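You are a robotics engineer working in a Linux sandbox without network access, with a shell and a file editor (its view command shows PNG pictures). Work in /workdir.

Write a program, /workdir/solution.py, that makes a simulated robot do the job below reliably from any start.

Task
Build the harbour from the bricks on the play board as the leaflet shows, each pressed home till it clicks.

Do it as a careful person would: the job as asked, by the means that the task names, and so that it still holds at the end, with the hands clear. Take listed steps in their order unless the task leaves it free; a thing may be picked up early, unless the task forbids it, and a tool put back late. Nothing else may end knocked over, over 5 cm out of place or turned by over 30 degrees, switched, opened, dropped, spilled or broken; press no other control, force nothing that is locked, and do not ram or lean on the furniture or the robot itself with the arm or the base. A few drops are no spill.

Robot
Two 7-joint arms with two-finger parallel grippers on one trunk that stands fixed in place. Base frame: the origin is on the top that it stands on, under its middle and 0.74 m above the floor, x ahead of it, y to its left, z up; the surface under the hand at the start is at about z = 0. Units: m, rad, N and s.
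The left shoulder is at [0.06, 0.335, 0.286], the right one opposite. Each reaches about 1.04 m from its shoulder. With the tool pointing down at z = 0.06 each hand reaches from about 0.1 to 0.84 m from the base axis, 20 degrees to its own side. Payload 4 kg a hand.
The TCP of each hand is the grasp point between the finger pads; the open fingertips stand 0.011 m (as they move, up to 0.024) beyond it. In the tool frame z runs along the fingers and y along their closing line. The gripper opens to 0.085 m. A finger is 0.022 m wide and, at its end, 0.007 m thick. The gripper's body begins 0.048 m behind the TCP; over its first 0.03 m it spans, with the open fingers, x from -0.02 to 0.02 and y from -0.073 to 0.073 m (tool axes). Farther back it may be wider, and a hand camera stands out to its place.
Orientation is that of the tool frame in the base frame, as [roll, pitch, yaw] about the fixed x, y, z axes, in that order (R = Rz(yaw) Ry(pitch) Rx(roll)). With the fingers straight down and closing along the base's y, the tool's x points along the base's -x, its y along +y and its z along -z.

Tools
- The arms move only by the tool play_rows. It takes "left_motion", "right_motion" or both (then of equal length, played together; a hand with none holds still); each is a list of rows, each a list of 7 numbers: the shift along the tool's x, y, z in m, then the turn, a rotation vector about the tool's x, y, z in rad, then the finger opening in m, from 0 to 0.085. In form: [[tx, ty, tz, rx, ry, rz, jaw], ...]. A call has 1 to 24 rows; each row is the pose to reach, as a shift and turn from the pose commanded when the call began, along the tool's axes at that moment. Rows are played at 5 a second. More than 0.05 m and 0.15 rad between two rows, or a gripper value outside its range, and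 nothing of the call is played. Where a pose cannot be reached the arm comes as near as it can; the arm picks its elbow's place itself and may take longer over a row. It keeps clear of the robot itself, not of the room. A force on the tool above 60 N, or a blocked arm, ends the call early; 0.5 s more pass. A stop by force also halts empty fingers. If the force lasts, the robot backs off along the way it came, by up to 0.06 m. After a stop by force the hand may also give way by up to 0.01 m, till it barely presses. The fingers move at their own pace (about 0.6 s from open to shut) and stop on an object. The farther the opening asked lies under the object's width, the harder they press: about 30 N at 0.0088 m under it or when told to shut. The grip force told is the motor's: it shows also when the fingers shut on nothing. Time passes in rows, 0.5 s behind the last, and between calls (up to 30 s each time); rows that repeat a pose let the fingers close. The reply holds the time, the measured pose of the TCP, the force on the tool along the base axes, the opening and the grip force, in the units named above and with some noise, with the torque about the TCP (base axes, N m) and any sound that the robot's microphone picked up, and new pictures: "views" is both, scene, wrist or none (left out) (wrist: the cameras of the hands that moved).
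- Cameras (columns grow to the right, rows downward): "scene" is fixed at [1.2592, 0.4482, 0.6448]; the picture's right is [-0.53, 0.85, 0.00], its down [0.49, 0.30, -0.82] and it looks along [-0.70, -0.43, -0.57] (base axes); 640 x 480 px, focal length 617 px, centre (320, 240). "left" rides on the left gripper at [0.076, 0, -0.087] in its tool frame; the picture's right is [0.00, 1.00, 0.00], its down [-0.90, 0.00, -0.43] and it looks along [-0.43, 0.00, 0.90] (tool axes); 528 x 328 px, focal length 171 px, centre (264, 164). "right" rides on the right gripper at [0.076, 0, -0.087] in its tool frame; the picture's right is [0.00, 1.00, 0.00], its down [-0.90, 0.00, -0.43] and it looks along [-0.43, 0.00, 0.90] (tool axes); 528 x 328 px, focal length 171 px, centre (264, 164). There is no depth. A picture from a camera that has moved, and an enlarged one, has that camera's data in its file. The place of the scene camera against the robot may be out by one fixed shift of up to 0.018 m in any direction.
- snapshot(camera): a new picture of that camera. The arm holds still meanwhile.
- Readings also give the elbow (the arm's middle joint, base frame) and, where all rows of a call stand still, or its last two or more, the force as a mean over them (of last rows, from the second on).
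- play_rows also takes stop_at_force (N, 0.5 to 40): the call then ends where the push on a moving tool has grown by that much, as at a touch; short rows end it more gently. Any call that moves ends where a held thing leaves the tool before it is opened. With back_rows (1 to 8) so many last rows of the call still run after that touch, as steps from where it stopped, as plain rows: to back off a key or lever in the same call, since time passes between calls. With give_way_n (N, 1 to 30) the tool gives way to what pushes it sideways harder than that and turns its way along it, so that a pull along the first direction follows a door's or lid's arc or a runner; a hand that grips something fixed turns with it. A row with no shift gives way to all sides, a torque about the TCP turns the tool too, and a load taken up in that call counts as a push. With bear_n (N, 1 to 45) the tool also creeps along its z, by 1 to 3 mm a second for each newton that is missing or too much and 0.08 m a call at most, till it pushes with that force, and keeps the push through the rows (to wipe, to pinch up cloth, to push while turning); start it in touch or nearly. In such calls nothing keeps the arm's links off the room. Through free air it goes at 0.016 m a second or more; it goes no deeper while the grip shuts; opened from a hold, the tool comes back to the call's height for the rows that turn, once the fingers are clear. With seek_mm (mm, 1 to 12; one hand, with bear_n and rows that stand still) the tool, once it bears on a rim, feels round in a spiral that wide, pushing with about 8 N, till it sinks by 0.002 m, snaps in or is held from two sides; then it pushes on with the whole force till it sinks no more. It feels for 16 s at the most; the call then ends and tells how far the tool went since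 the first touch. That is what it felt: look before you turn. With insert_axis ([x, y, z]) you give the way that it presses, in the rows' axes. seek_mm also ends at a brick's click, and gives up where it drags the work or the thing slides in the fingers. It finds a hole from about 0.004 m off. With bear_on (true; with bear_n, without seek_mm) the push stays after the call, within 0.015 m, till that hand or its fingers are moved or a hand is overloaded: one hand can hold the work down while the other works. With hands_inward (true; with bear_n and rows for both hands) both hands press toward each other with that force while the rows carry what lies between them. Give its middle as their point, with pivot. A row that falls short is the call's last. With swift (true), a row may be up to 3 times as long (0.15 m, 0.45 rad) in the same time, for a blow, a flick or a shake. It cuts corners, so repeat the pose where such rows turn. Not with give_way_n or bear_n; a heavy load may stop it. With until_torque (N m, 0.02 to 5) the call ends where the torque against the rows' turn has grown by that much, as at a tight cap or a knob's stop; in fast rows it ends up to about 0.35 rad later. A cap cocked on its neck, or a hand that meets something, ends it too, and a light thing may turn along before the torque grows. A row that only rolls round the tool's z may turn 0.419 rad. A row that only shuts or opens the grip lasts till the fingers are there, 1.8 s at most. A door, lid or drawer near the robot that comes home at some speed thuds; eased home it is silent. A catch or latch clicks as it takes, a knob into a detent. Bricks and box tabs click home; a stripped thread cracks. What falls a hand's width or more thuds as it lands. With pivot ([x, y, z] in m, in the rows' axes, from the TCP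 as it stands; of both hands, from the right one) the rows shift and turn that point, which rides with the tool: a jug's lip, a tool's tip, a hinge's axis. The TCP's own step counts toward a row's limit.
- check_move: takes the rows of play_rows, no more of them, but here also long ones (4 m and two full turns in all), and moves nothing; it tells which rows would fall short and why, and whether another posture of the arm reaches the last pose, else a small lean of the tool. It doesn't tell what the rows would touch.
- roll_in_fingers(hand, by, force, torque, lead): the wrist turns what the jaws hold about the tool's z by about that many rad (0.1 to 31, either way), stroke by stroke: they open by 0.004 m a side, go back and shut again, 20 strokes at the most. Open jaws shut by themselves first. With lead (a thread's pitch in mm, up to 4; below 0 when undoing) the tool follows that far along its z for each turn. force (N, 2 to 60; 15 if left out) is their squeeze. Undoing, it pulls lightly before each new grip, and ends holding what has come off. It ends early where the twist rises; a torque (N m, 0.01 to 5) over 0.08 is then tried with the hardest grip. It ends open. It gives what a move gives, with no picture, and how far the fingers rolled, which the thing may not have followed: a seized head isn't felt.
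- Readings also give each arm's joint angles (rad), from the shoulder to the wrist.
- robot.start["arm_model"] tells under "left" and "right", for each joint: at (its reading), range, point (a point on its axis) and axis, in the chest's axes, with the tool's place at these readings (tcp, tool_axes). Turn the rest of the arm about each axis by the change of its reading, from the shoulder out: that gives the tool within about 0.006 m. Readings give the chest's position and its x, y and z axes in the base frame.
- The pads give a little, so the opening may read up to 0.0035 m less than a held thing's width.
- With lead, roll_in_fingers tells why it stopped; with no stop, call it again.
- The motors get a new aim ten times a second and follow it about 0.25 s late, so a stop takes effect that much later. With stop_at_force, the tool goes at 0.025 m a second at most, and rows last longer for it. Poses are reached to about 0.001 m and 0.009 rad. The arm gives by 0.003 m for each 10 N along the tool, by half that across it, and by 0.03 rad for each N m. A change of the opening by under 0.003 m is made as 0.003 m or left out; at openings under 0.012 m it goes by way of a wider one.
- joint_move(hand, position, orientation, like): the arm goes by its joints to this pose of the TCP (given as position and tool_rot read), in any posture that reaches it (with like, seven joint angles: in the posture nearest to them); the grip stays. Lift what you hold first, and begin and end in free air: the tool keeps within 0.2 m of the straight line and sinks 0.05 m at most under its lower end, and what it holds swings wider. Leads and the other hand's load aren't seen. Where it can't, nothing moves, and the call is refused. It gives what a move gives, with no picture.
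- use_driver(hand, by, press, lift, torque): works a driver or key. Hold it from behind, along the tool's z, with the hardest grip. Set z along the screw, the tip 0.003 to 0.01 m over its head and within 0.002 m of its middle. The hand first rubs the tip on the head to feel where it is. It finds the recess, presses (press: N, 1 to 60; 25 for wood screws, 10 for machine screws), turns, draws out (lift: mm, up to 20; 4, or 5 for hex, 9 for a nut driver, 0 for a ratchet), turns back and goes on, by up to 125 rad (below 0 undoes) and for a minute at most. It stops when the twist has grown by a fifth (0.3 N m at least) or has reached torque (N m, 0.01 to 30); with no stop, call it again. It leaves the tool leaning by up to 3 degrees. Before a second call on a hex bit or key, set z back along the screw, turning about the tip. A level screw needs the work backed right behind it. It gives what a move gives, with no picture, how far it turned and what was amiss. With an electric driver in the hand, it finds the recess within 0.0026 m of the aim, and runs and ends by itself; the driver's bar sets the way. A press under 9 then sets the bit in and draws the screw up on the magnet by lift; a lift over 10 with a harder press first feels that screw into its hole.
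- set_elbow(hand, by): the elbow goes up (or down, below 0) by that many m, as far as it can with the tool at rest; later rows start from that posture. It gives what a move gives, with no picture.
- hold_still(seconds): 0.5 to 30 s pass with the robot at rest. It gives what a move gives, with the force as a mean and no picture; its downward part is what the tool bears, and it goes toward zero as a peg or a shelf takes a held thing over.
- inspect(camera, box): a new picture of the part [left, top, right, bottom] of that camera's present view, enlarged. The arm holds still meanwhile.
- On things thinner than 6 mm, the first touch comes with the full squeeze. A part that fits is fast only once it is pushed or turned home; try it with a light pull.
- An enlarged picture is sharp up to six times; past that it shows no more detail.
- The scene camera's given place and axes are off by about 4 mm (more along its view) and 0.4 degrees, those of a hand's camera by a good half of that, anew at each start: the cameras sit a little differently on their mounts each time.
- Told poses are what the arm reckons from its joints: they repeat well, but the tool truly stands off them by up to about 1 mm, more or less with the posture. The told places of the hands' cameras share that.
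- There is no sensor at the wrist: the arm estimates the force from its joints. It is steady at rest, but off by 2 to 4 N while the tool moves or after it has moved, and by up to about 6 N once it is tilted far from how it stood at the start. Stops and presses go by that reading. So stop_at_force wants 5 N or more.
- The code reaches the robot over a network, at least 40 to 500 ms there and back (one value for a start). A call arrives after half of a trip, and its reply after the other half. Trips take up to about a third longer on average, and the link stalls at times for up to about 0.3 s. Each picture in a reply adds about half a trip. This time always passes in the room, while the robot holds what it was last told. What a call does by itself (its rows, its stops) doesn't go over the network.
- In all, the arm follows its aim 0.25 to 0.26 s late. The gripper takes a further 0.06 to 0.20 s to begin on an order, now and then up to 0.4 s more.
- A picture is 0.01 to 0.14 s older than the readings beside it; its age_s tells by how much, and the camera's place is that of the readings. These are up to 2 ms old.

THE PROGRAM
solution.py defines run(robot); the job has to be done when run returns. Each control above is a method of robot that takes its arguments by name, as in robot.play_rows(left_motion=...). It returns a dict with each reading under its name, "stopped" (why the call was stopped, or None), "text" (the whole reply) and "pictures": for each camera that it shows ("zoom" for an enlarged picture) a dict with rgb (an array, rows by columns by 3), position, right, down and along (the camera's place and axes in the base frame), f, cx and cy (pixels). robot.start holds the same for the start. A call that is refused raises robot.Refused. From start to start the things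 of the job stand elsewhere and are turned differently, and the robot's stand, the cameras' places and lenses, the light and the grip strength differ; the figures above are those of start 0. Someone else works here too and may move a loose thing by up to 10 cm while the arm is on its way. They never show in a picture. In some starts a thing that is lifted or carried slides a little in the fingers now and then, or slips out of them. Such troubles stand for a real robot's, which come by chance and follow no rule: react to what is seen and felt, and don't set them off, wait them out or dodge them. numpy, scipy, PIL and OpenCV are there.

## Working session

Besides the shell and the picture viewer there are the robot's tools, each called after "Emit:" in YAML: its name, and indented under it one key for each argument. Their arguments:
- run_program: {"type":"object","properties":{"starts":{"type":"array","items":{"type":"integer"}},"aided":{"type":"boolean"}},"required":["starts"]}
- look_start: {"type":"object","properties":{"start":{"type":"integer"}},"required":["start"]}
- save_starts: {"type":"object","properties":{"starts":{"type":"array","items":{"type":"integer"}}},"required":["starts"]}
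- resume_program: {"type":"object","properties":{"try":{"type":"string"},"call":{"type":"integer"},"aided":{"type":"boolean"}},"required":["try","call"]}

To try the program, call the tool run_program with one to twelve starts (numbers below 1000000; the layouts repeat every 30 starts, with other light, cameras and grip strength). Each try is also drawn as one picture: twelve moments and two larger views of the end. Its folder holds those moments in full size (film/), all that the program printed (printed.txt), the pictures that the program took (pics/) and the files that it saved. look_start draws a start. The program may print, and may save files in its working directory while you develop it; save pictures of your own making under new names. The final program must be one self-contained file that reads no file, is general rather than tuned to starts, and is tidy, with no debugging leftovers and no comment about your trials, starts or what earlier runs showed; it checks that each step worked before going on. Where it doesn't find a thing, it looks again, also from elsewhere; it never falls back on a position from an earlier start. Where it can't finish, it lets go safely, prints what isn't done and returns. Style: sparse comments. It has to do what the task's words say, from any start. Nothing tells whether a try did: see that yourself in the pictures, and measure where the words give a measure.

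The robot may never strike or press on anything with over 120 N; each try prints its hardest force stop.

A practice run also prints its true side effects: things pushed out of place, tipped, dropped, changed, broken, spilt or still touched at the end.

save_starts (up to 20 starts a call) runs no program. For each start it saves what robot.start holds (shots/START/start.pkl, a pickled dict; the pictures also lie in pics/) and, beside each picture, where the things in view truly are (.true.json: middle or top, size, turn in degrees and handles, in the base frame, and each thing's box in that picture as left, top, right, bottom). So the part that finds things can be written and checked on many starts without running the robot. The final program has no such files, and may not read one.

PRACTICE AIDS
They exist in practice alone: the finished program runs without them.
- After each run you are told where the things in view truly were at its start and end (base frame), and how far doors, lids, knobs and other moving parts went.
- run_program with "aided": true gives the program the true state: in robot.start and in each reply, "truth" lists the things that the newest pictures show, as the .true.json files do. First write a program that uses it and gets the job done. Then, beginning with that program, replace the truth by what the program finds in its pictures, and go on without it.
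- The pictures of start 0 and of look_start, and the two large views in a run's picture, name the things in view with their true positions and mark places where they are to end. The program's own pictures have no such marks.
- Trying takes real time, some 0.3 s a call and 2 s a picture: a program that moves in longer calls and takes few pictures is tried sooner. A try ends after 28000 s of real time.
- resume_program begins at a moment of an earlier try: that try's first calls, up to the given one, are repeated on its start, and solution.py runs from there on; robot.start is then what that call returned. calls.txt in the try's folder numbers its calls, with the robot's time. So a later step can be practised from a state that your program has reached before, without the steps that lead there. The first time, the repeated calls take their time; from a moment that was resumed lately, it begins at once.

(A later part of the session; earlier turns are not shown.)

```bash
cd /workdir; cat src/b_vision.py
```

```text
# ---------------------------------------------------------------- pictures

WOOD = np.array([0.90, 0.80, 0.60])


class View:
    """A picture with its camera; usable marks the pixels that show the room."""

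    def __init__(self, rgb, pose, f, centre, usable=None):
        self.rgb, self.pose, self.f, self.centre = rgb, pose, f, np.asarray(centre, float)
        self.eye = pose[:3, 3]
        self.size = np.array(rgb.shape[1::-1])
        self.usable = np.ones(rgb.shape[:2], np.uint8) if usable is None else usable
        self.cache = {}

    @staticmethod
    def of(picture):
        u, _, vt = np.linalg.svd(np.stack([picture[k] for k in ('right', 'down', 'along')], 1))
        return View(picture['rgb'].astype(np.float32) / 255, frame(u @ vt, picture['position']),
                    picture['f'], (picture['cx'] - 0.5, picture['cy'] - 0.5))

    def project(self, points):
        q = (np.asarray(points) - self.eye) @ self.pose[:3, :3]
        return self.centre + self.f * q[..., :2] / np.maximum(q[..., 2:], 1e-3)

    def at_height(self, pixels, z):
        q = (np.asarray(pixels, float) - self.centre) / self.f
        ray = q @ self.pose[:3, :2].T + self.pose[:3, 2]
        return self.eye + ray * (z - self.eye[2]) / np.minimum(ray[..., 2:], -1e-3)

    def shows(self, points):
        uv = np.rint(self.project(points)).astype(int)
        inside = ((uv >= 0) & (uv < self.size)).all(-1)
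        uv = uv.clip(0, self.size - 1)
        return inside & (self.usable[uv[..., 1], uv[..., 0]] > 0)

    def sample(self, image, pixels):
        uv = np.atleast_2d(pixels).astype(np.float32)
        out = cv2.remap(image, uv if uv.ndim == 3 else uv[None], None, cv2.INTER_LINEAR,
                        borderMode=cv2.BORDER_REPLICATE)
        return out if uv.ndim == 3 else out[0]

    def mask_of(self, points, grow=0):
        mask = np.zeros(self.rgb.shape[:2], np.uint8)
        hull = cv2.convexHull(np.rint(self.project(points).clip(-9000, 9000)).astype(np.int32))
        cv2.fillConvexPoly(mask, hull, 1)
        if grow:
            cv2.polylines(mask, [hull], True, 1, 2 * int(grow) + 1)
        return mask

    def hide(self, solids, grow=2):
        for solid in solids:
            self.usable = self.usable & (1 - self.mask_of(solid.corners, grow))

    def pixel_size(self, point):
        return ((point - self.eye) @ self.pose[:3, 2]) / self.f

    def crop(self, point, radius, pixel):
        """What a camera in the same place would see when aimed at the point, at the given pixel size."""
        along = unit(point - self.eye)
        right = unit(np.cross(self.pose[:3, 1], along))
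        R = np.stack([right, np.cross(along, right), along], 1)
        f, half = np.linalg.norm(point - self.eye) / pixel, int(radius / pixel)
        source = np.array([[self.f, 0, self.centre[0]], [0, self.f, self.centre[1]], [0, 0, 1]])
        H = source @ self.pose[:3, :3].T @ R @ np.linalg.inv([[f, 0, half], [0, f, half], [0, 0, 1]])
        shrink = pixel / self.pixel_size(point)
        rgb = cv2.GaussianBlur(self.rgb, (0, 0), 0.4 * shrink) if shrink > 1.3 else self.rgb
        size = (2 * half + 1, 2 * half + 1)
        rgb = cv2.warpPerspective(rgb, H, size, flags=cv2.INTER_CUBIC | cv2.WARP_INVERSE_MAP,
                                  borderMode=cv2.BORDER_REPLICATE)
        usable = cv2.warpPerspective(self.usable, H, size, flags=cv2.INTER_NEAREST | cv2.WARP_INVERSE_MAP)
        return View(rgb.clip(0, 2), frame(R, self.eye), f, (half, half), usable)

    def balance(self, where, gain):
        """Gives the wood within the mask its usual colour, starting from the last gain; returns the new gain."""
        rgb = self.rgb[(where & self.usable) > 0][::3]
        if len(rgb) > 200:
            hue, saturation, value = cv2.cvtColor(rgb[None], cv2.COLOR_RGB2HSV)[0].T
            wood = (hue > 25) & (hue < 70) & (saturation > 0.12) & (saturation < 0.55) & (value > 0.4)
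            if wood.sum() > 200:
                rgb = rgb[wood & (value >= np.percentile(value[wood], 30))]
                found = WOOD / np.median(rgb, 0)
                burnt = np.mean(rgb.max(1) > 0.985) > 0.4
                gain = gain * found[2] / gain[2] if burnt else found
        self.rgb = self.rgb * gain.astype(np.float32)
        return gain

    def smooth(self, blur):
        if blur not in self.cache:
            self.cache[blur] = cv2.GaussianBlur(self.rgb, (0, 0), blur)
        return self.cache[blur]

    def colour(self, *names):
        if 'colours' not in self.cache:
            rgb = self.smooth(0.8)
            log = np.log(rgb + 0.04)
            a, b, value = log[..., 0] - log[..., 1], log[..., 2] - log[..., 1], rgb.max(-1)
            angle = np.arctan2(-b, a) / DEG
            neutral = np.hypot(a - 0.01, b + 0.02) < 0.125
            self.cache['colours'] = {
                'blue': (b > 0.15) & (a < 0) & (b - a > 0.25),
                'red': (a > 0.25) & (np.abs(angle) < 24),
                'orange': (a > 0.33) & (angle >= 24) & (angle < 60) & (value > 0.4),
                'yellow': (a > 0.1) & (b < -0.55) & (angle >= 60) & (value > 0.4),
                'green': (a < -0.33) & (b < -0.15),
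                'black': (value < 0.36) & (np.abs(a) < 0.3) & (b > -0.5) & (b < 0.15) | neutral & (value < 0.46),
                'grey': neutral & (value > 0.33) & (value < 0.85),
                'white': neutral & (value > 0.6),
                'wood': (a > 0) & (a < 0.25) & (b < -0.15) & (b > -0.5) & (value > 0.45),
                'mat': (a < -0.07) & (a > -0.35) & (b < -0.08) & (b > -0.4) & (value > 0.25)}
        return np.any([self.cache['colours'][name] for name in names], 0).astype(np.uint8) & self.usable


# ---------------------------------------------------------------- fitting a model to a picture

class Edges:
    """The edge samples of a model that a view can see."""

    def __init__(self, view, model, T, blockers=()):
        samples, contour = model.seen_from(apply(inverse(T), view.eye))
        points = apply(T, samples[:, :3])
        keep = view.shows(points)
        for solid in blockers:
            keep[keep] = ~solid.hides(points[keep], view.eye, 0.7 * MM)
        self.view, self.share = view, samples[keep, 13].sum() / (samples[:, 13].sum() + 1e-9)
        self.samples, self.contour = samples[keep], contour[keep]
        self.hole = self.samples[:, 12] == HOLE
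        self.place(T)

    def place(self, T):
        s = self.samples
        self.points = apply(T, s[:, :3])
        self.pixels = self.view.project(self.points)
        step = self.view.project(apply(T, s[:, :3] + 0.1 * MM * s[:, 3:6])) - self.pixels
        self.normal = unit(step)[:, ::-1] * (1, -1)
        outward = np.where(self.hole[:, None], s[:, 9:12], s[:, 6:9] + s[:, 9:12])
        out = self.view.project(apply(T, s[:, :3] + 0.1 * MM * outward)) - self.pixels
        self.normal *= np.where((out * self.normal).sum(1) < 0, -1, 1)[:, None]
        seen = np.linalg.norm(step, axis=1) * self.view.pixel_size(self.points) / (0.1 * MM)
        self.length = s[:, 13] * seen.clip(0, 1)

    def measure(self, reach):
        """For each sample the offset to the likeliest edge across it, in pixels, and how clear that edge is."""
        view, count = self.view, int(np.ceil(reach)) + 2
        steps = np.arange(-count, count + 1.0)
        line = self.pixels[:, None] + steps[:, None] * self.normal[:, None]
        side = self.normal[:, None, ::-1] * (1, -1)
        rgb = view.smooth(0.8 if reach < 5 else 1.3)
        strips = np.stack([view.sample(rgb, line + k * side) for k in (-1, 0, 1)])
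        left, middle, right = strips / (strips[1].mean(1, keepdims=True) + 0.25)
        profile = (left + middle + right) / 3
        slope = (profile[:, 2:] - profile[:, :-2]) / 2
        either = np.linalg.norm(slope, axis=-1)
        # A stud's hole is darker than its rim, except on a black brick.
        black = strips[1].max(-1).mean(1, keepdims=True) < 0.47
        strength = np.where(self.hole[:, None], np.maximum(slope.sum(-1) / np.sqrt(3), 0.75 * black * either), either)
        across = np.linalg.norm(left - right, axis=-1)[:, 2:-2] / 2
        before, here, after = strength[:, :-2], strength[:, 1:-1], strength[:, 2:]
        offset = steps[2:-2] + (0.5 * (before - after) / np.minimum(before - 2 * here + after, -1e-6)).clip(-0.5, 0.5)
        clear = ((here ** 2 - across ** 2) / (here ** 2 + 0.018 ** 2)).clip(0) * (here >= before) * (here >= after)
        best = (clear * here ** 0.3 * np.exp(-0.5 * (offset / reach) ** 2)).argmax(1)
        rows = np.arange(len(best))
        return offset[rows, best], clear[rows, best]


@dataclass
class Fit:
    pose: np.ndarray
    support: float = 0.0
    length: float = 0.0
    holes: float = 0.0
    share: float = 0.0

    @property
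    def evidence(self):
        return (self.support - 0.35) * self.length


def spread(shift, angle, axes=None):
    """The weight of a prior with these standard deviations along and about the given axes."""
    R = np.eye(3) if axes is None else axes[:3, :3]
    weight = np.zeros((6, 6))
    weight[:3, :3] = R @ np.diag(np.broadcast_to(angle, 3) ** -2.0) @ R.T
    weight[3:, 3:] = R @ np.diag(np.broadcast_to(shift, 3) ** -2.0) @ R.T
    return weight


def refine(views, model, T, prior, reaches, blockers=(), anchor=None):
    """Moves the model from T until its edges lie on those of the pictures."""
    anchor = T if anchor is None else anchor
    for k, reach in enumerate(reaches):
        if k % 3 == 0:
            seen = [e for e in (Edges(v, model, T, blockers) for v in views) if len(e.samples) > 8]
            if not seen:
                return Fit(T)
        centre = apply(T, model.centre)
        rows, offsets, weights = [], [], []
        for edges in seen:
            edges.place(T)
            view = edges.view
            offset, clear = edges.measure(reach)
            q = (edges.points - view.eye) @ view.pose[:3, :3]
            gradient = np.c_[edges.normal, -(edges.normal * q[:, :2]).sum(1) / q[:, 2]] * view.f / q[:, 2:]
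            gradient = gradient @ view.pose[:3, :3].T
            rows.append(np.c_[np.cross(edges.points - centre, gradient), gradient])
            offsets.append(offset)
            weights.append(clear * edges.length / (2.5 * MM))
        J, offset, weight = np.vstack(rows), np.concatenate(offsets), np.concatenate(weights)
        away = np.r_[rotvec(T[:3, :3] @ anchor[:3, :3].T), centre - apply(anchor, model.centre)]
        step, scale = np.zeros(6), 0.35 * reach + 0.2
        for widen in (2, 1, 1):
            w = weight / (1 + ((offset - J @ step) / (widen * scale)) ** 2) ** 2 / scale ** 2 / 4
            step = np.linalg.solve(J.T @ (J * w[:, None]) + prior, J.T @ (w * offset) - prior @ away)
        R = turn(step[:3])
        T = frame(R, centre + step[3:] - R @ centre) @ T
    return judge(views, model, T, blockers)


def judge(views, model, T, blockers=()):
    seen = [e for e in (Edges(v, model, T, blockers) for v in views) if len(e.samples) > 8]
    if not seen:
        return Fit(T)
    hit = []
    for edges in seen:
        offset, clear = edges.measure(2)
        slack = max(0.9, 0.4 * MM / edges.view.pixel_size(edges.points.mean(0)))
        hit.append(clear * np.exp(-0.5 * (offset / slack) ** 2))
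    hit, length, hole = (np.concatenate(v) for v in (hit, [e.length for e in seen], [e.hole for e in seen]))
    holes = float(hit[hole].mean()) if hole.any() else 0.0
    return Fit(T, float(hit @ length / length.sum()), float(length.sum()), holes, max(e.share for e in seen))


class Matcher:
    """Slides models over a view and tells where their edges agree best with it."""

    def __init__(self, view, mask, reach):
        tones = np.log(view.smooth(0.8) + 0.25)
        gx, gy = (cv2.Sobel(tones, -1, *d, scale=1 / 8) for d in ((1, 0), (0, 1)))
        xx, yy, xy = (gx * gx).sum(-1), (gy * gy).sum(-1), (gx * gy).sum(-1)
        lx, ly = gx.mean(-1), gy.mean(-1)
        soft = cv2.GaussianBlur(mask.astype(np.float32), (0, 0), 2)
        maps = [(xx - yy) / (xx + yy + 0.03 ** 2), 2 * xy / (xx + yy + 0.03 ** 2),
                lx / np.sqrt(lx ** 2 + ly ** 2 + 0.02 ** 2), ly / np.sqrt(lx ** 2 + ly ** 2 + 0.02 ** 2),
                cv2.Sobel(soft, -1, 1, 0, scale=-0.5), cv2.Sobel(soft, -1, 0, 1, scale=-0.5)]
        maps = np.stack([np.pad(cv2.GaussianBlur(m, (0, 0), 0.7) * view.usable, reach) for m in maps])
        self.view, self.reach = view, reach
        self.windows = sliding_window_view(maps, (2 * reach + 1, 2 * reach + 1), axis=(1, 2))

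    def best(self, model, T, blockers=(), point=None):
        edges = Edges(self.view, model, T, blockers)
        if len(edges.samples) < 8:
            return -np.inf, T
        u, v = np.rint(edges.pixels).astype(int).T
        nx, ny = edges.normal.T
        total = np.zeros(self.windows.shape[-2:], np.float32)
        parts = ((~edges.hole, 0, nx * nx - ny * ny, 2 * nx * ny), (edges.hole, 2, nx, ny), (edges.contour, 4, nx, ny))
        for pick, layer, first, second in parts:
            for k, factor in enumerate((first, second)):
                total += np.tensordot((factor * edges.length)[pick].astype(np.float32),
                                      self.windows[layer + k, v[pick], u[pick]], 1)
        dv, du = np.array(np.unravel_index(total.argmax(), total.shape)) - self.reach
        point = apply(T, model.centre) if point is None else point
        move = self.view.pose[:3, :2] @ (du, dv) * self.view.pixel_size(point)
        return total.max() - 0.25 * edges.length.sum(), shifted(T, move)
```

```bash
cd /workdir; cat src/c_find.py
```

```text
# ---------------------------------------------------------------- finding the board, the plate and the bricks

def disc(radius):
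    return cv2.getStructuringElement(cv2.MORPH_ELLIPSE, (2 * max(1, round(radius)) + 1,) * 2)


def patches(mask):
    """The connected parts of a mask, largest first."""
    count, labels, stats, _ = cv2.connectedComponentsWithStats(mask.astype(np.uint8))
    return [labels == k for k in sorted(range(1, count), key=lambda k: -stats[k, cv2.CC_STAT_AREA])[:30]]


class Board:
    """The play board; its x runs across it, away from the robot, and its y along it to the left."""

    def __init__(self, points):
        centre, size, angle = cv2.minAreaRect(points[:, :2].astype(np.float32))
        across = angle * DEG + (np.pi / 2 if size[0] > size[1] else 0)
        across += np.pi * (np.cos(across) * centre[0] + np.sin(across) * centre[1] < 0)
        self.pose = frame(turn(across * Z), (*centre, 0))
        self.half = np.sort(size) / 2

    def point(self, x, y, z=0.0):
        return apply(self.pose, (x, y, z))

    def inset(self, points):
        """How far points lie inside the board's edge."""
        return (self.half - np.abs(apply(inverse(self.pose), points)[..., :2])).min(-1)

    def ground(self, points):
        return np.where(self.inset(points) > -3 * MM, BOARD_TOP, 0)

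    def mask(self, view, margin):
        pixels = plane_grid(*(np.arange(0.0, n, 4) for n in view.size), 0)[..., :2]
        inside = self.inset(view.at_height(pixels, BOARD_TOP)) > -margin
        return cv2.resize(inside.astype(np.uint8), tuple(view.size), interpolation=cv2.INTER_NEAREST)


def board_in_scene(view):
    """The patch of wood that the blue plate lies on, or None."""
    grid = plane_grid(np.arange(-0.3, 1.14, 3 * MM), np.arange(-1.0, 1.1, 3 * MM), BOARD_TOP)
    rgb = view.sample(view.rgb, view.project(grid)) * view.shows(grid)[..., None]
    log = np.log(cv2.GaussianBlur(rgb, (0, 0), 1) + 0.016)
    tones = np.stack([log[..., 0] - log[..., 1], log[..., 2] - log[..., 1], log[..., 1]], -1)
    blue = (tones[..., 1] > 0.3) & (tones[..., 1] - tones[..., 0] > 0.45)
    for patch in patches(cv2.morphologyEx(blue.astype(np.uint8), cv2.MORPH_CLOSE, disc(1)))[:3]:
        plate = cv2.dilate(patch.astype(np.uint8), disc(2))
        ring = (cv2.dilate(plate, disc(9)) > cv2.dilate(plate, disc(2))) & (tones[..., 0] > 0)
        if not ring.any():
            continue
        off = tones - np.median(tones[ring], 0)
        wood = (np.abs(off[..., 0]) < 0.09) & (np.abs(off[..., 1]) < 0.17) & (off[..., 2] > -0.35)
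        for part in patches(cv2.morphologyEx(wood.astype(np.uint8) | plate, cv2.MORPH_OPEN, disc(4))):
            if (part & patch).any():
                board = Board(grid[part])
                if 0.1 < board.half[0] < 0.25 and 0.3 < board.half[1] < 0.5:
                    return board
    return None


def board_in_views(views, rough):
    """The board's outline from balanced pictures taken above it."""
    grid = apply(rough.pose, plane_grid(*(np.arange(-h - 0.04, h + 0.04, 2 * MM) for h in rough.half), BOARD_TOP))
    nearest, wood = np.full(grid.shape[:2], np.inf), np.zeros(grid.shape[:2], np.uint8)
    for view in views:
        far = np.where(view.shows(grid), np.linalg.norm(grid - view.eye, axis=-1), np.inf)
        seen = view.sample(view.colour('wood').astype(np.float32), view.project(grid)) > 0.5
        wood, nearest = np.where(far < nearest, seen, wood), np.minimum(far, nearest)
    parts = patches(cv2.morphologyEx(wood, cv2.MORPH_OPEN, disc(6)))
    parts = [grid[part] for part in parts if np.mean(rough.inset(grid[part]) > 0.02) > 0.5]
    if not parts:
        return rough
    board = Board(np.vstack(parts))
    return board if np.abs(board.half - rough.half).max() < 0.04 else rough


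def level(T, height):
    return frame(turn(heading(T) * Z), (T[0, 3], T[1, 3], height))


def plate_by_colour(view, near, last=None):
    """Where the plate's rectangle covers most blue and least ground; the last pose, unless another is clearly better."""
    step, reach = 2 * MM, 130
    ticks = np.arange(-reach, reach + 1) * step
    grid = plane_grid(near[0] + ticks, near[1] + ticks, BOARD_TOP + THIN)
    votes = view.colour('blue').astype(np.float32) - view.colour('wood', 'mat')
    votes = view.sample(votes, view.project(grid)) * view.shows(grid).astype(np.float32)
    window = plane_grid(ticks[70:-70], ticks[70:-70], 0)

    def covered(yaw):
        inside = (np.abs(window @ turn(yaw * Z))[..., :2] < (6 * PITCH, 4 * PITCH)).all(-1)
        return cv2.filter2D(votes, -1, inside.astype(np.float32), borderType=cv2.BORDER_CONSTANT) * step ** 2

    first = 0 if last is None else heading(last)
    area, pose = 0, None
    for yaw in first + np.arange(-90, 90, 3) * DEG:
        score = covered(yaw)
        if score.max() > area:
            area, pose = score.max(), frame(turn(yaw * Z), grid.reshape(-1, 3)[score.argmax()] - THIN * Z)
    if area < 0.003:
        return None
    if last is not None:
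        u, v = np.rint((last[:2, 3] - near[:2]) / step).astype(int).clip(-reach, reach) + reach
        if covered(first)[v, u] > area - 0.0005:
            return last
    return pose


def fit_plate(view, model, T, point, blockers=()):
    """Fits the plate, with what is built on it, round a point; the pose given has to be right to half a stud."""
    T, prior = level(T, BOARD_TOP), spread([0.01, 0.01, 0.001], [0.003, 0.003, 0.1])
    fine = max(1.0, 0.3 * MM / view.pixel_size(point))
    fit = refine([view], model, T, prior, fine * np.array([3, 2.5, 2, 1.5, 1.5, 1.5]), blockers)
    if fit.support > 0.7:
        return fit
    pixel = max(0.7 * MM, view.pixel_size(point))
    crop = view.crop(point, min(0.12, 200 * view.pixel_size(point)), pixel)
    matcher, tries = Matcher(crop, np.zeros_like(crop.usable), round(7 * MM / pixel)), []
    for yaw in np.array([0, -1.5, 1.5, -3, 3, -5, 5]) * DEG:
        turned = frame(turn(yaw * Z), point - turn(yaw * Z) @ point) @ T
        score, found = matcher.best(model, turned, blockers, point)
        seen = crop.project(point + (found - turned)[:3, 3])
        tries.append((score, shifted(turned, crop.at_height(seen, point[2]) - point)))
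    found = max(tries, key=lambda t: t[0])[1]
    other = refine([view], model, found, prior, fine * np.array([4, 3, 3, 2.5, 2, 2, 1.5, 1.5, 1.5]), blockers)
    return max(fit, other, key=lambda f: f.support)


HUES = {'red': ('red', 'orange'), 'grey': ('grey', 'white', 'black'), 'white': ('white', 'grey')}
FAMILIES = (('red', 'orange'), ('yellow',), ('green',), ('black', 'grey', 'white'))
KINDS = sorted({step[:2] for step in DESIGN})


def colour_of(view, shape, T, blockers=()):
    """The colour of a brick at this pose, and how much of its outline that colour's family fills."""
    inside = cv2.erode(view.mask_of(apply(T, model_of(shape).corners)), disc(1)) & view.usable
    for solid in blockers:
        inside &= 1 - view.mask_of(solid.corners, 2)
    if inside.sum() < 30:
        return None, 0

    def share(*names):
        return view.colour(*names)[inside > 0].mean()

    # Glare whitens a brick, so a hue or darkness outweighs white and grey.
    weights = {'white': 1, 'grey': 1, 'black': 2.5}
    colour = max((c for c, s in KINDS if s == shape), key=lambda c: share(*HUES.get(c, [c])) * weights.get(c, 4))
    if colour == 'orange' and share('orange') < share('red'):
        return None, 0
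    own = share(*next(family for family in FAMILIES if colour in family))
    return colour, min(own + share('white') * (colour not in weights), 4 * own)


@lru_cache(None)
def attitudes(shape, stage):
    """Turns to try for a brick: flat on its underside, tilted over an edge, or lying on another face."""
    yaws = [turn(a * DEG * Z) for a in range(0, 90 * SHAPES[shape][3], 15)]
    if stage == 0:
        return yaws
    if stage == 1:
        return [turn(20 * DEG * way) @ R for way in circle(6) for R in yaws]
    return [turn(a * DEG * Z) @ facing_down(face) for face in lying_faces(shape) for a in range(0, 360, 15)]


def settle(view, shape, T, board, blockers=()):
    """The exact pose of a loose brick from a near one; flat on the board if it is close to that."""
    model = model_of(shape)
    centre = apply(T, model.centre)
    pixel = max(0.3 * MM, 0.8 * view.pixel_size(centre))
    crop = view.crop(centre, model.radius + 10 * MM, pixel)
    reaches = [max(1.5, 1.6 * MM / pixel * 0.8 ** k) for k in range(9)]
    fit = refine([crop], model, T, spread([0.01, 0.01, 0.003], 0.2), reaches, blockers)
    flat = level(fit.pose, BOARD_TOP)
    ray = fit.pose[:3, 3] - view.eye
    if tilt(fit.pose) < 7 * DEG and abs(fit.pose[2, 3] - BOARD_TOP) < -0.02 * ray[2] and board.inset(flat[:3, 3]) > -3 * MM:
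        flat[:3, 3] = view.eye + ray * (BOARD_TOP - view.eye[2]) / ray[2]
        other = refine([crop], model, flat, spread([0.01, 0.01, 0.0003], [0.002, 0.002, 0.2]), reaches[3:], blockers)
        if other.support > fit.support - 0.05:
            other.pose = level(other.pose, BOARD_TOP)
            return other
    return fit


def recognise(view, pixel, family, board, blockers=()):
    """The brick of this colour family whose middle shows near the pixel, or None."""
    shapes = sorted({shape for colour, shape in KINDS if colour in family})
    point = view.at_height(pixel, 20 * MM)
    crop = view.crop(point, 68 * MM, 0.8 * MM)
    mask = crop.colour(*family)
    matcher = Matcher(crop, mask, 10)
    found = []
    for stage in range(3):
        for shape in shapes:
            model, tries = model_of(shape), []
            for R in attitudes(shape, stage):
                height = BOARD_TOP - 3 * MM * (stage == 1) - ((model.corners - model.centre) @ R[2]).min() * (stage != 1)
                centre = view.at_height(pixel, height + model.centre[2] * (stage == 1))
                tries.append(matcher.best(model, frame(R, centre - R @ model.centre), blockers))
            tries.sort(key=lambda t: -t[0])
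            prior = spread([0.01, 0.01, 0.004], 0.25 if stage else [0.08, 0.08, 0.25])
            for _, T in tries[:3 if stage else 6 if shape == 'round' else 2]:
                fit = refine([crop], model, T, prior, (4, 3, 3, 2, 2, 1.5), blockers)
                colour, filled = colour_of(crop, shape, fit.pose, blockers)
                if filled > 0.5 and fit.share > 0.6:
                    outline = crop.mask_of(apply(fit.pose, model.outline), 2)
                    spilt = mask[cv2.dilate(outline, disc(3)) > outline].mean()
                    likely = 1 if tilt(fit.pose) < 45 * DEG else 0.7
                    found.append((fit.evidence * (1 - spilt) * filled * likely, fit, shape, spilt))
        if found:
            _, fit, shape, spilt = max(found, key=lambda f: f[0])
            on_board = board.inset(fit.pose[:3, 3]) > 12 * MM and tilt(fit.pose) < 5 * DEG
            if fit.support > 0.62 and spilt < 0.1 and (stage or on_board):
                break
    if not found:
        return None
    fit = settle(view, shape, fit.pose, board, blockers)
    colour, filled = colour_of(crop, shape, fit.pose, blockers)
    return Brick(colour, shape, fit.pose, fit.support) if fit.support > 0.45 and filled > 0.5 else None


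def blobs(view, board, known):
    """Patches of brick colours on or beside the board that no known brick explains: (family, mask, pixel size)."""
    free = board.mask(view, 55 * MM)
    for brick in known:
        if view.pixel_size(brick.centre) > 0:
            free &= 1 - view.mask_of(apply(brick.pose, brick.model.outline), 2.5 * MM / view.pixel_size(brick.centre))
    size = view.pixel_size(view.at_height(view.size / 2, BOARD_TOP))
    found = []
    for family in FAMILIES:
        mask = cv2.morphologyEx(view.colour(*family) & free, cv2.MORPH_CLOSE, disc(1.2 * MM / size))
        parts = patches(cv2.morphologyEx(mask, cv2.MORPH_OPEN, disc(2.5 * MM / size)))
        found += [(family, part, size) for part in parts if 1.8e-4 < part.sum() * size ** 2 < 90e-4]
    return found


def middle(mask):
    return np.argwhere(mask).mean(0)[::-1]


def new_bricks(view, board, known):
    """The bricks that a picture shows whole, other than the known ones."""
    border = cv2.erode(view.usable, disc(2), borderValue=0) == 0
    found, queue = [], blobs(view, board, known)
    while queue:
        family, blob, size = queue.pop(0)
        if border[blob].any():
            continue
        seeds = [middle(blob)]
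        pixels = np.argwhere(blob)[:, ::-1].astype(np.float32)
        if len(pixels) * size ** 2 > 14e-4:
            seeds += list(cv2.kmeans(pixels, 2, None, (cv2.TERM_CRITERIA_MAX_ITER, 10, 0), 2, 0)[2])
        blockers = [b.body for b in known + found if np.linalg.norm(b.centre - view.at_height(seeds[0], 0.02)) < 0.1]
        best, most = None, 0
        for seed in seeds:
            brick = recognise(view, seed, family, board, blockers)
            if brick and all(b.hull.distance(brick.centre) > 0 for b in known + found):
                covered = view.mask_of(apply(brick.pose, brick.model.outline), 1.5 * MM / size)[blob].mean()
                if covered * (brick.support - 0.3) > most:
                    best, most = brick, covered * (brick.support - 0.3)
                if covered > 0.85:
                    break
        if best:
            found.append(best)
            queue += [b for b in blobs(view, board, known + found) if b[0] == family and (b[1] & blob).any()]
    return found


def fit_held(view, shape, tool, hold, fingers_there):
    """The pose of a brick between the pads, where it may have slid and swivelled since it was last seen."""
    model, T = model_of(shape), tool @ inverse(hold)
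    view = View(view.rgb, view.pose, view.f, view.centre)
    centre = apply(T, model.centre)
    crop = view.crop(centre, model.radius + 14 * MM, 0.3 * MM)
    spin = 0.3 if shape == 'round' else 0.025
    prior = spread([4 * MM, 0.8 * MM, 3 * MM], [0.025, 0.12, spin], tool)
    reaches = (6, 5, 4, 3, 2.5, 2, 2, 1.5, 1.5)
    best = refine([crop], model, T, prior, reaches, fingers_there)
    if best.support > 0.7:
        return best
    coarse = view.crop(centre, model.radius + 22 * MM, 0.6 * MM)
    matcher, tries = Matcher(coarse, np.zeros_like(coarse.usable), 20), []
    for pitch, sunk, yaw in product(range(-40, 41, 10), (-4, 0, 4, 8), (-30, -15, 0, 15, 30, 45) if spin > 0.1 else (0,)):
        R = turn(pitch * DEG * tool[:3, 1]) @ T[:3, :3] @ turn(yaw * DEG * Z)
        tries.append(matcher.best(model, frame(R, centre + sunk * MM * tool[:3, 2] - R @ model.centre), fingers_there))
    for _, T in sorted(tries, key=lambda t: -t[0])[:4]:
        fit = refine([crop], model, T, prior, reaches, fingers_there)
        if fit.evidence > best.evidence:
            best = fit
    return best
```

```bash
cd /workdir; cat src/d_arm.py src/e_plan.py
```

```text
# ---------------------------------------------------------------- the arms

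UPPER_ARM, FOREARM = 0.4208, 0.3143
NEAREST, FARTHEST = 0.265, 0.722
ROW_TURN = 0.14


def tool_yaw(T):
    return np.arctan2(T[1, 0] + T[0, 1], T[0, 0] - T[1, 1])


def lean(T):
    return np.pi - tilt(T)


def backed(T, by):
    return shifted(T, -by * T[:3, 2])


def line(start, goal, step):
    """Poses from start to goal, no farther apart than a row may be."""
    way, spin = goal[:3, 3] - start[:3, 3], rotvec(inverse(start) @ goal)
    count = max(1, int(np.ceil(max(np.linalg.norm(way) / step, np.linalg.norm(spin) / ROW_TURN))))
    return [frame(start[:3, :3] @ turn(t * spin), start[:3, 3] + t * way) for t in np.arange(1, count + 1) / count]


class Hand:
    """One arm with its gripper and its camera."""

    def __init__(self, robot, name):
        self.robot, self.name = robot, name
        self.read(robot.start)
        arm = robot.start['arm_model'][name]
        self.shoulder = np.array([*arm['point'][0][:2], arm['point'][1][2]]) + robot.start['chest position']
        self.sense = -np.sign(np.dot(arm['axis'][6], self.pose[:3, 2]))
        self.rest = frame(pointing_down(0), (0.33, self.shoulder[1], 0.36))
        self.lens = View.of(robot.start['pictures'][name])
        self.mount = inverse(self.pose) @ self.lens.pose
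        self.correction, self.gain = np.eye(4), np.ones(3)
        self.jaw = WIDE_OPEN

    def read(self, reply):
        def reading(key):
            return np.array(reply[f'{self.name}_{key}'], float)

        self.pose = frame(Rotation.from_euler('xyz', reading('tool_rot')).as_matrix(), reading('position'))
        self.force, self.opening = reading('contact_force'), float(reading('opening'))
        self.joints = reading('joint angles')
        self.clicked = any('heard' in row and 'click' in row for row in reply.get('text', '').splitlines())

    def wrist(self, T):
        return T[:3, 3] - WRIST * T[:3, 2] - self.shoulder

    def posture(self, T):
        """The wrist's distance from the shoulder, its bend and its twist, with the elbow up."""
        wrist = self.wrist(T)
        along, reach = unit(wrist), np.linalg.norm(wrist)
        span = np.clip(reach, 0.12, 0.734)
        foot = (UPPER_ARM ** 2 - FOREARM ** 2 + span ** 2) / (2 * span)
        rise = np.sqrt(UPPER_ARM ** 2 - foot ** 2) * unit(Z - along[2] * along)
        forearm = unit((span - foot) * along - rise) @ T[:3, :3]
        return reach, np.arccos(forearm[2]), np.arctan2(forearm[1], forearm[0])

    def strain(self, T):
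        """Near zero for an easy pose, infinite for one that the arm cannot take."""
        reach, bend, twist = self.posture(T)
        if not (NEAREST < reach < FARTHEST and 0.25 < bend < 1.95 and abs(twist) < 2.5):
            return np.inf
        return (twist / 2.5) ** 4 + (max(0, reach - 0.68, 0.32 - reach) / 0.035) ** 2 + max(0, 0.5 - bend) * 6

    def within_reach(self, T, farthest=FARTHEST + 0.006):
        wrist = self.wrist(T)
        out = np.linalg.norm(wrist[:2])
        low, high = np.sqrt(np.maximum(np.array([NEAREST, farthest]) ** 2 - wrist[2] ** 2, 0.2 ** 2))
        return shifted(T, (np.clip(out, low, high) - out) * unit(wrist * (1, 1, 0)))

    def spin_to(self, goal):
        """The turn about the vertical that leads to the goal without passing the wrist's stop."""
        here, there = (np.arctan2(*self.wrist(T)[1::-1]) for T in (self.pose, goal))
        about = self.posture(goal)[2] - self.sense * self.joints[6] + wrap(there - here)
        return about + wrap(tool_yaw(goal) - tool_yaw(self.pose) - about)

    def play(self, poses, **options):
        """Follows the poses; False if the motion was stopped."""
        base = self.pose
        for part in np.array_split(np.array(poses), -(-len(poses) // 21)):
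            rows = [[*map(float, T[:3, 3]), *map(float, rotvec(T)), float(self.jaw)] for T in inverse(base) @ part]
            reply = self.robot.play_rows(**{f'{self.name}_motion': rows}, **options)
            self.read(reply)
            if reply['stopped']:
                note('stopped', self.name, reply['stopped'], self.force)  #D
                return False
            base = part[-1]
        return True

    def glide(self, goal, step=0.02, **options):
        return self.play(line(self.pose, goal, step), **options)

    def set_jaw(self, opening):
        self.jaw = opening
        self.play([self.pose])

    def press(self, home, most):
        """Bears down towards a pose by steps, until a click or this force; then takes the load off."""
        idle = self.force
        # The arm yields outwards under a push from below, which is made up for.
        bear = -Z - 0.2 * unit(self.wrist(home) * (1, 1, 0))
        touch = shifted(home, 3 * MM * Z)
        aim = shifted(touch, 8 * MM * bear)
        self.play(line(self.pose, touch, 2 * MM) + line(touch, aim, 2.2 * MM))
        for _ in range(7):
            force, off = self.force - idle, (self.pose - home)[:3, 3]
            note('press', off / MM, force, self.clicked)  #D
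            if self.clicked or force[2] > most - 2 or off[2] < -3 * MM:
                break
            give = np.clip((self.pose - aim)[2, 3] / max(force[2], 5), 0.3 * MM, 0.7 * MM)
            side = force * (1, 1, 0)
            step = give * min(8, most - force[2]) * bear - 0.4 * off * (1, 1, 0)
            step += 0.15 * MM * max(0, np.linalg.norm(side) - 2.5) * unit(side)
            aim = shifted(aim, step)
            self.glide(shifted(self.pose, step), 3 * MM)
        clicked = self.clicked
        self.glide(shifted(self.pose, (self.pose - aim)[:3, 3]), 6 * MM)
        return clicked

    def fingers(self):
        return [solid.moved(self.pose) for solid in fingers(round(self.opening / MM)) + [PALM]]

    def picture(self, point=None, radius=None):
        """The camera's whole view, or an enlarged one that shows a ball round the point."""
        size = self.lens.size
        if point is None:
            left, top, zoom = 0, 0, 1
        else:
            camera = View(self.lens.rgb, self.pose @ self.mount, self.lens.f, self.lens.centre)
            pixels = camera.project(point + radius * circle(8))
            low, high = pixels.min(0), pixels.max(0)
            zoom = np.clip((size / (high - low)).min(), 1, 6)
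            left, top = np.clip((low + high - size / zoom) / 2, 0, size - size / zoom).astype(int)
        if zoom < 1.15:
            picture = self.robot.snapshot(camera=self.name)['pictures'][self.name]
        else:
            width, height = (size / zoom).astype(int)
            corners = [int(v) for v in (left, top, left + width, top + height)]
            picture = self.robot.inspect(camera=self.name, box=corners)['pictures']['zoom']
        view = View.of(picture)
        return View(view.rgb, self.pose @ self.correction @ self.mount, view.f, view.centre)

    def calibrate(self):
        """Finds how the camera truly sits from where it sees the open pads."""
        view, marks = self.picture(apply(self.pose, (11 * MM, 0, -8 * MM)), 38 * MM), pad_marks()
        matcher = Matcher(view, np.zeros_like(view.usable), 28)
        tries = [matcher.best(marks, shifted(self.pose, depth * view.pose[:3, 2]))
                 for depth in np.arange(-10, 10.1, 0.6) * MM]
        fit = refine([view], marks, max(tries, key=lambda t: t[0])[1], spread(0.01, 0.003),
                     (3, 2, 2, 1.5, 1.5, 1.5), anchor=self.pose)
        if fit.support > 0.65:
            self.correction = inverse(fit.pose) @ self.pose @ self.correction
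        note('calibrated', self.name, round(fit.support, 2), self.correction[:3, 3] / MM, rotvec(self.correction) / MM)  #D
        return fit.support > 0.65


# ---------------------------------------------------------------- planning

HOVER = 36 * MM
STAGING = 10


class Bundle:
    """Solids stacked for quick tests."""

    def __init__(self, solids):
        self.corners, self.planes = (np.stack([np.resize(a, (max(map(len, arrays)), a.shape[1])) for a in arrays])
                                     for arrays in ([s.corners for s in solids], [s.planes for s in solids]))


@lru_cache(None)
def empty_hand(millimetres):
    return Bundle(fingers(millimetres) + [PALM] + HOUSING)


def hand_body(opening, load=None):
    if load is None:
        return empty_hand(round(opening / MM))
    return Bundle(fingers(round(opening / MM)) + [PALM] + HOUSING + [load])


def surroundings(board):
    """Room to keep free beside the board: the counter with what stands on it, and the leaflet."""
    x, y = board.half
    return [Solid(apply(board.pose, corners)) for corners in (
        box((-x - 0.5, 0.06), (y + 0.044, y + 0.4), (-0.1, 0.19)),
        box((-x - 0.5, 0.03), (y + 0.135, y + 0.4), (0, 0.45)),
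        np.vstack([box((-x - 0.3, -x - 0.02), (-0.29, 0.29), [0]), box((-x - 0.3, -x - 0.13), (-0.29, 0.29), [0.31])]))]


def column(place, radius, low, high):
    return Solid(np.vstack([radius * circle(8) + (*place[:2], z) for z in (low, high)]))


class Space:
    """What a hand has to keep clear of: small things, fixtures and the ground."""

    def __init__(self, board, things, fixtures):
        self.board, self.count = board, len(things)
        self.solids = Bundle(things + fixtures)
        self.middles = self.solids.corners.mean(1)[:, :2]

    def gaps(self, body, T, lifts=np.zeros(1)):
        """Least distances to the three, for each of the lifts."""
        near = np.linalg.norm(self.middles - T[:2, 3], axis=1) < 0.24
        near[self.count:] = True
        corners, planes = self.solids.corners[near], self.solids.planes[near]
        own_corners, own_planes = apply(T, body.corners), body.planes @ inverse(T)

        def beyond(planes, corners, sign):
            distance = corners.transpose(1, 0, 2) @ planes[..., :3].reshape(-1, 3).T
            distance = distance.min(0).reshape(len(corners), *planes.shape[:2]) + planes[..., 3]
            return (distance + sign * lifts[:, None, None, None] * planes[..., 2]).max(-1)

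        gap = np.maximum(beyond(planes, own_corners, 1).swapaxes(1, 2), beyond(own_planes, corners, -1)).min(-1)
        points = np.vstack([*own_corners, *(own_corners[:2] + np.roll(own_corners[:2], 4, axis=1)) / 2])
        split = near[:self.count].sum()
        return (gap[:, :split].min(1, initial=1), gap[:, split:].min(1),
                (points[:, 2] - self.board.ground(points)).min() + lifts)

    def crowding(self, body, T):
        """Zero with room to spare, infinite if the body would touch something."""
        things, fixtures, ground = np.ravel(self.gaps(body, T)) / MM
        if things < 1.5 or fixtures < 0 or ground < 0.8:
            return np.inf
        return 0.4 * max(0, 6 - things) + 0.1 * max(0, 15 - fixtures) + 0.5 * max(0, 3 - ground)


def route(hand, goal, space, body, low):
    """Poses that lead the hand to the goal, clear of everything; with low, no higher than that needs."""
    start, spin = hand.pose, hand.spin_to(goal)
    way = goal[:3, 3] - start[:3, 3]
    rest = rotvec(start[:3, :3].T @ turn(-spin * Z) @ goal[:3, :3])
    length, turning = np.linalg.norm(way[:2]), abs(spin) + np.linalg.norm(rest)
    lifts = np.arange(0, 0.36, 0.008)
    best = None
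    for begin, end in ((0, 1), (0.5, 1), (0, 0.5)):
        shares = np.linspace(0, 1, 2 + int(max(length / 0.025, turning / (end - begin) / 0.26)))
        floor = np.full_like(shares, min(start[2, 3], goal[2, 3])) if low else start[2, 3] + shares * way[2]
        poses, heights = [], []
        for share, z in zip(shares, floor):
            t = np.clip((share - begin) / (end - begin), 0, 1)
            T = frame(turn(t * spin * Z) @ start[:3, :3] @ turn(t * rest), (*(start[:2, 3] + share * way[:2]), z))
            things, fixtures, ground = space.gaps(body, hand.within_reach(T), lifts)
            free = (things > 10 * MM) & (fixtures > -2 * MM) & (ground > 10 * MM)
            poses.append(T)
            heights.append(z + lifts[free.argmax() if free.any() else np.argmax(np.minimum(things, fixtures))])
        heights[0], heights[-1] = max(heights[0], start[2, 3]), max(heights[-1], goal[2, 3])
        raised = np.mean(heights - floor)
        if best is None or raised < best[0] - 0.015:
            best = raised, poses, np.array(heights), shares * length, floor
        if best[0] < 0.015:
            break
    _, poses, heights, along, floor = best
    slack = np.where(heights > floor, 0.03, 0)[:, None]
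    heights = (heights[:, None] - 1.2 * np.maximum(np.abs(along[:, None] - along) - slack, 0) - 1e3 * (heights <= floor)[:, None])
    heights = np.maximum(heights.max(0), floor)
    corners = [hand.within_reach(shifted(T, (z - T[2, 3]) * Z)) for T, z in zip(poses, heights)]
    return even_rows([start, *corners, goal], 0.03 if low else 0.042)


def even_rows(corners, step):
    """Rows along a chain of poses, as long as the limits allow, with a row at each sharp corner."""
    fine = [T for a, b in zip(corners, corners[1:]) for T in line(a, b, step / 4)]
    rows, last = [], corners[0]
    for T, after in zip(fine, fine[1:] + fine[-1:]):
        ahead = inverse(last) @ after
        before, beyond = T[:3, 3] - last[:3, 3], after[:3, 3] - T[:3, 3]
        sharp = min(np.linalg.norm(before), np.linalg.norm(beyond)) > MM and unit(before) @ unit(beyond) < 0.6
        if sharp or T is after or np.linalg.norm(ahead[:3, 3]) > step or np.linalg.norm(rotvec(ahead)) > ROW_TURN:
            rows.append(T)
            last = T
    return rows


@dataclass
class Grasp:
    """The hold is the tool's pose in the brick's frame."""
    cost: float
    hand: Hand
    brick: Brick
    hold: np.ndarray
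    width: float
    opening: float

    @property
    def tool(self):
        return self.brick.pose @ self.hold

    @property
    def secure(self):
        return -6 * MM < self.hand.opening - self.width < 4 * MM

    @property
    def load(self):
        return hull_of(self.brick.shape).moved(inverse(self.hold))


def approaches(brick):
    """Turns of the tool in a brick's frame that set the pads on it, each with a cost."""
    down, upright = -brick.pose[2, :3], tilt(brick.pose) < 45 * DEG
    if brick.shape != 'round':
        axes = [X, Y, Z]
    else:
        axes = list(circle(24)[:12]) if upright else [Z, unit(np.cross(Z, down + 1e-3 * X))]
        axes += [X, Y] * int(tilt(brick.pose) > 135 * DEG)
    for closing in axes + [-axis for axis in axes]:
        if abs(closing @ down) > 0.68 or upright and abs(closing[2]) > 0.5:
            continue
        straight = -Z if upright else unit(down - closing * (closing @ down))
        awkward = 6 * (brick.shape == 'slope' and abs(closing[1]) < 0.5)
        for pitch, roll in product((0, 8, -8, 16, -16, 26, -26, 36, -36, 46, -46, 56, -56), (0, 12, -12, 24, -24)):
            z = turn(pitch * DEG * closing) @ straight
            R = np.c_[np.cross(closing, z), closing, z] @ turn(roll * DEG * X)
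            yield awkward + abs(roll) * 0.6 + abs(pitch) * 0.06 * upright, R, roll == 0


def turns_to_right(shape, down):
    """How many times a brick that lies with this way down has to be turned over."""
    if down[2] < -0.7:
        return 0
    return 2 if down[2] > 0.5 or shape == '2x6' and abs(down[1]) > 0.7 else 1


def landings(shape, hold):
    """Ways to set a held brick down: turns still to do after it, the face it lies on, its turn as it is let go."""
    model = model_of(shape)
    solid, towards = model.solids[0], hold[:3, 2]
    faces = [-Z, Z, unit(towards * (1, 1, 0) + 1e-3 * X)] if shape == 'round' else [-Z, *(
        sign * face for face in lying_faces(shape) for sign in (1, -1) if (solid.planes[:, :3] @ face * sign).max() > 0.99)]
    for face in faces:
        angle = np.arccos(np.clip(face @ towards, -1, 1))
        limit = (27 if face @ hold[:3, 0] > 0 else 57) * DEG
        axis = unit(np.cross(face, towards))
        short = max(0, angle - limit)
        falls = turn((short + 10 * DEG * (short > 0)) * axis) @ face
        weight = solid.corners.mean(0)
        exits = -(solid.planes @ (*weight, 1)) / np.maximum(solid.planes[:, :3] @ falls, 1e-9)
        if short < 45 * DEG and solid.planes[exits.argmin(), :3] @ face > 0.9:
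            yield turns_to_right(shape, face), face, facing_down(turn(short * axis) @ face), short


def seating(hand, seat, hold, width, space):
    """The cost and the tool's pose for pressing a brick in this hold onto its seat."""
    best = np.inf, None
    nx = SHAPES[seat.shape][0]
    grip = apply(hold, (0, 0, fingertip(width) - 6 * MM))
    if lean(hold) > 13 * DEG or np.linalg.norm(grip[:2]) > (7 if nx == 2 else 14) * MM:
        return best
    for quarters in range(0, 4, SHAPES[seat.shape][3]):
        T = seat.pose @ frame(turn(quarters * np.pi / 2 * Z)) @ hold
        cost = max(hand.strain(T), hand.strain(shifted(T, HOVER * Z)))
        if cost < best[0]:
            cost += space.crowding(hand_body(width + 7 * MM), T)
            if cost < best[0]:
                best = cost, T
    return best


def plan_grasp(brick, seat, spaces, limit=np.inf):
    """The best way to take a brick on its way to the seat (or, with no seat, just to move it), or None."""
    model, ways = brick.model, []
    turns = turns_to_right(brick.shape, -brick.pose[2, :3])
    for cost, R, square in approaches(brick):
        width = np.ptp(model.outline @ R[:, 1])
        centre = model.centre + R[:, 1] * (np.ptp(model.outline @ R[:, 1]) / 2 + (model.outline @ R[:, 1]).min()
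                                           - model.centre @ R[:, 1])
        T = brick.pose @ frame(R, centre - fingertip(min(width, WIDE_OPEN)) * R[:, 2])
        if width > 76 * MM or lean(T) > 60 * DEG:
            continue
        cost += 2 * lean(T) ** 2 + 2 * (width > 50 * MM)
        strains = [(hand, hand.strain(T)) for hand in spaces]
        direct = square and seat is not None and lean(R) < 10 * DEG
        for hand, strain in strains:
            if strain < np.inf:
                ways.append((cost + strain + STAGING * (not direct), direct, hand, R, centre, width))
    depths = ((2.1, 0), (1.2, 1.5), (0.2, 4)) if brick.shape == 'plate' else ((4.6, 0), (2.4, 0.3), (0, 1.5), (-2.5, 4))
    best = None
    for base, direct, hand, R, centre, width in sorted(ways, key=lambda way: way[0]):
        if base >= limit:
            break
        left = min((landing[0] + landing[3] / 3 for landing in landings(brick.shape, frame(R))), default=np.inf)
        base += STAGING * left * (1.5 if left >= turns > 0 else 1)
        long = np.ptp(model.corners @ R[:, 0]) > 55 * MM and abs(R[2, 0]) < 0.75
        slides = (0, 4.5, -4.5) + (12, -12, 22, -22) * bool(long)
        options = sorted((shallow + 0.2 * abs(slide) + tight, depth, slide, gap) for (depth, shallow), slide, (gap, tight)
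                         in product(depths, slides, ((14, 0), (8, 1.5))))
        for extra, depth, slide, gap in options:
            cost = base + extra
            if cost >= limit:
                break
            hold = frame(R, centre + R @ (slide * MM, 0, depth * MM - fingertip(width)))
            opening, T = min(width + gap * MM, WIDE_OPEN), brick.pose @ hold
            space = spaces[hand]
            worst = min(np.ravel(space.gaps(hand_body(opening), T))) if extra == 0 else 0
            if worst < -16 * MM - 16 * MM * long:
                break
            cost += space.crowding(hand_body(opening), T)
            if cost < limit:
                closed = space.gaps(hand_body(width), T)[2][0]
                cost += np.inf if closed < 0.5 * MM or hand.strain(T) == np.inf else 0
            if cost < limit and direct:
                cost += min(STAGING, seating(hand, seat, hold, width, space)[0])
            if cost < limit:
                best, limit = Grasp(cost, hand, brick, hold, width, opening), cost
    return best


def resting(model, R, spot):
    """The pose of a brick in this attitude with its lowest point at the spot's height."""
    return frame(R, spot - ((model.outline - model.centre) @ R[2]).min() * Z - R @ model.centre)


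def square_holds(shape):
    """The plain holds from straight above."""
    place = model_of(shape).centre + (fingertip(2 * PITCH) - (1.2 if shape == 'plate' else 2.4) * MM) * Z
    return [frame(pointing_down(yaw), place) for yaw in np.arange(4) * np.pi / 2 if SHAPES[shape][3] == 1 or yaw % np.pi == 0]


def plan_rest(grasp, seat, spaces, board, keep_off):
    """Where to set a held brick down so that it is easy to take again: the tool's pose and the brick's, or None."""
    hand, shape, space = grasp.hand, grasp.brick.shape, spaces[grasp.hand]
    model = model_of(shape)
    spots = apply(board.pose, plane_grid(*(np.arange(-h, h, 0.02) for h in board.half), BOARD_TOP).reshape(-1, 3))
    spots = spots[board.inset(spots) > model.radius + 0.015]
    things = [Solid(None, planes) for planes in space.solids.planes[:space.count]]
    room = np.min([solid.distance(spots + 4 * MM * Z) for solid in things]
                  + [solid.distance(spots + 4 * MM * Z) - 0.025 for solid in keep_off], 0) - model.radius
    aim = hand.pose[:3, 3] if seat is None else (hand.pose[:3, 3] + seat.centre) / 2
    costs = 6 * np.linalg.norm((spots - aim)[:, :2], axis=1) + 150 * np.maximum(0.03 - room, 0)
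    costs += 30 * np.maximum(model.radius + 0.07 - board.inset(spots), 0)
    onward = [] if seat is None else [(taker, hold, seating(taker, seat, hold, 2 * PITCH, spaces[taker])[0])
                                      for taker in spaces for hold in square_holds(shape)]
    onward = [way for way in onward if way[2] < np.inf]
    body, ways = hand_body(min(grasp.width + 10 * MM, WIDE_OPEN)), []
    for turns, face, R, short in landings(shape, grasp.hold):
        for spot, cost in zip(spots[room > 5 * MM], costs[room > 5 * MM]):
            ways += [(cost + STAGING * (turns + short / 3), turns, spot, yaw, R, face) for yaw in range(0, 360, 30)]
    best, limit = None, np.inf
    for cost, turns, spot, yaw, R, face in sorted(ways, key=lambda way: way[0]):
        if cost >= limit:
            break
        T = resting(model, turn(yaw * DEG * Z) @ R, spot) @ grasp.hold
        pose = resting(model, turn(yaw * DEG * Z) @ facing_down(face), spot)
        cost += max(hand.strain(T), hand.strain(shifted(T, 0.04 * Z)))
        if cost < limit and onward and turns == 0:
            after, taker, hold = min(((taker.strain(pose @ hold) + toll, taker, hold) for taker, hold, toll in onward),
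                                     key=lambda way: way[0])
            if cost + after < limit:
                after += spaces[taker].crowding(hand_body(46 * MM), pose @ hold)
            cost += min(after, STAGING) - min(way[2] for way in onward)
        if cost < limit:
            T = shifted(T, max(0, 1.5 * MM - space.gaps(body, T)[2][0]) * Z)
            cost += space.crowding(body, T)
        if cost < limit:
            best, limit = (T, pose), cost
    return best
```

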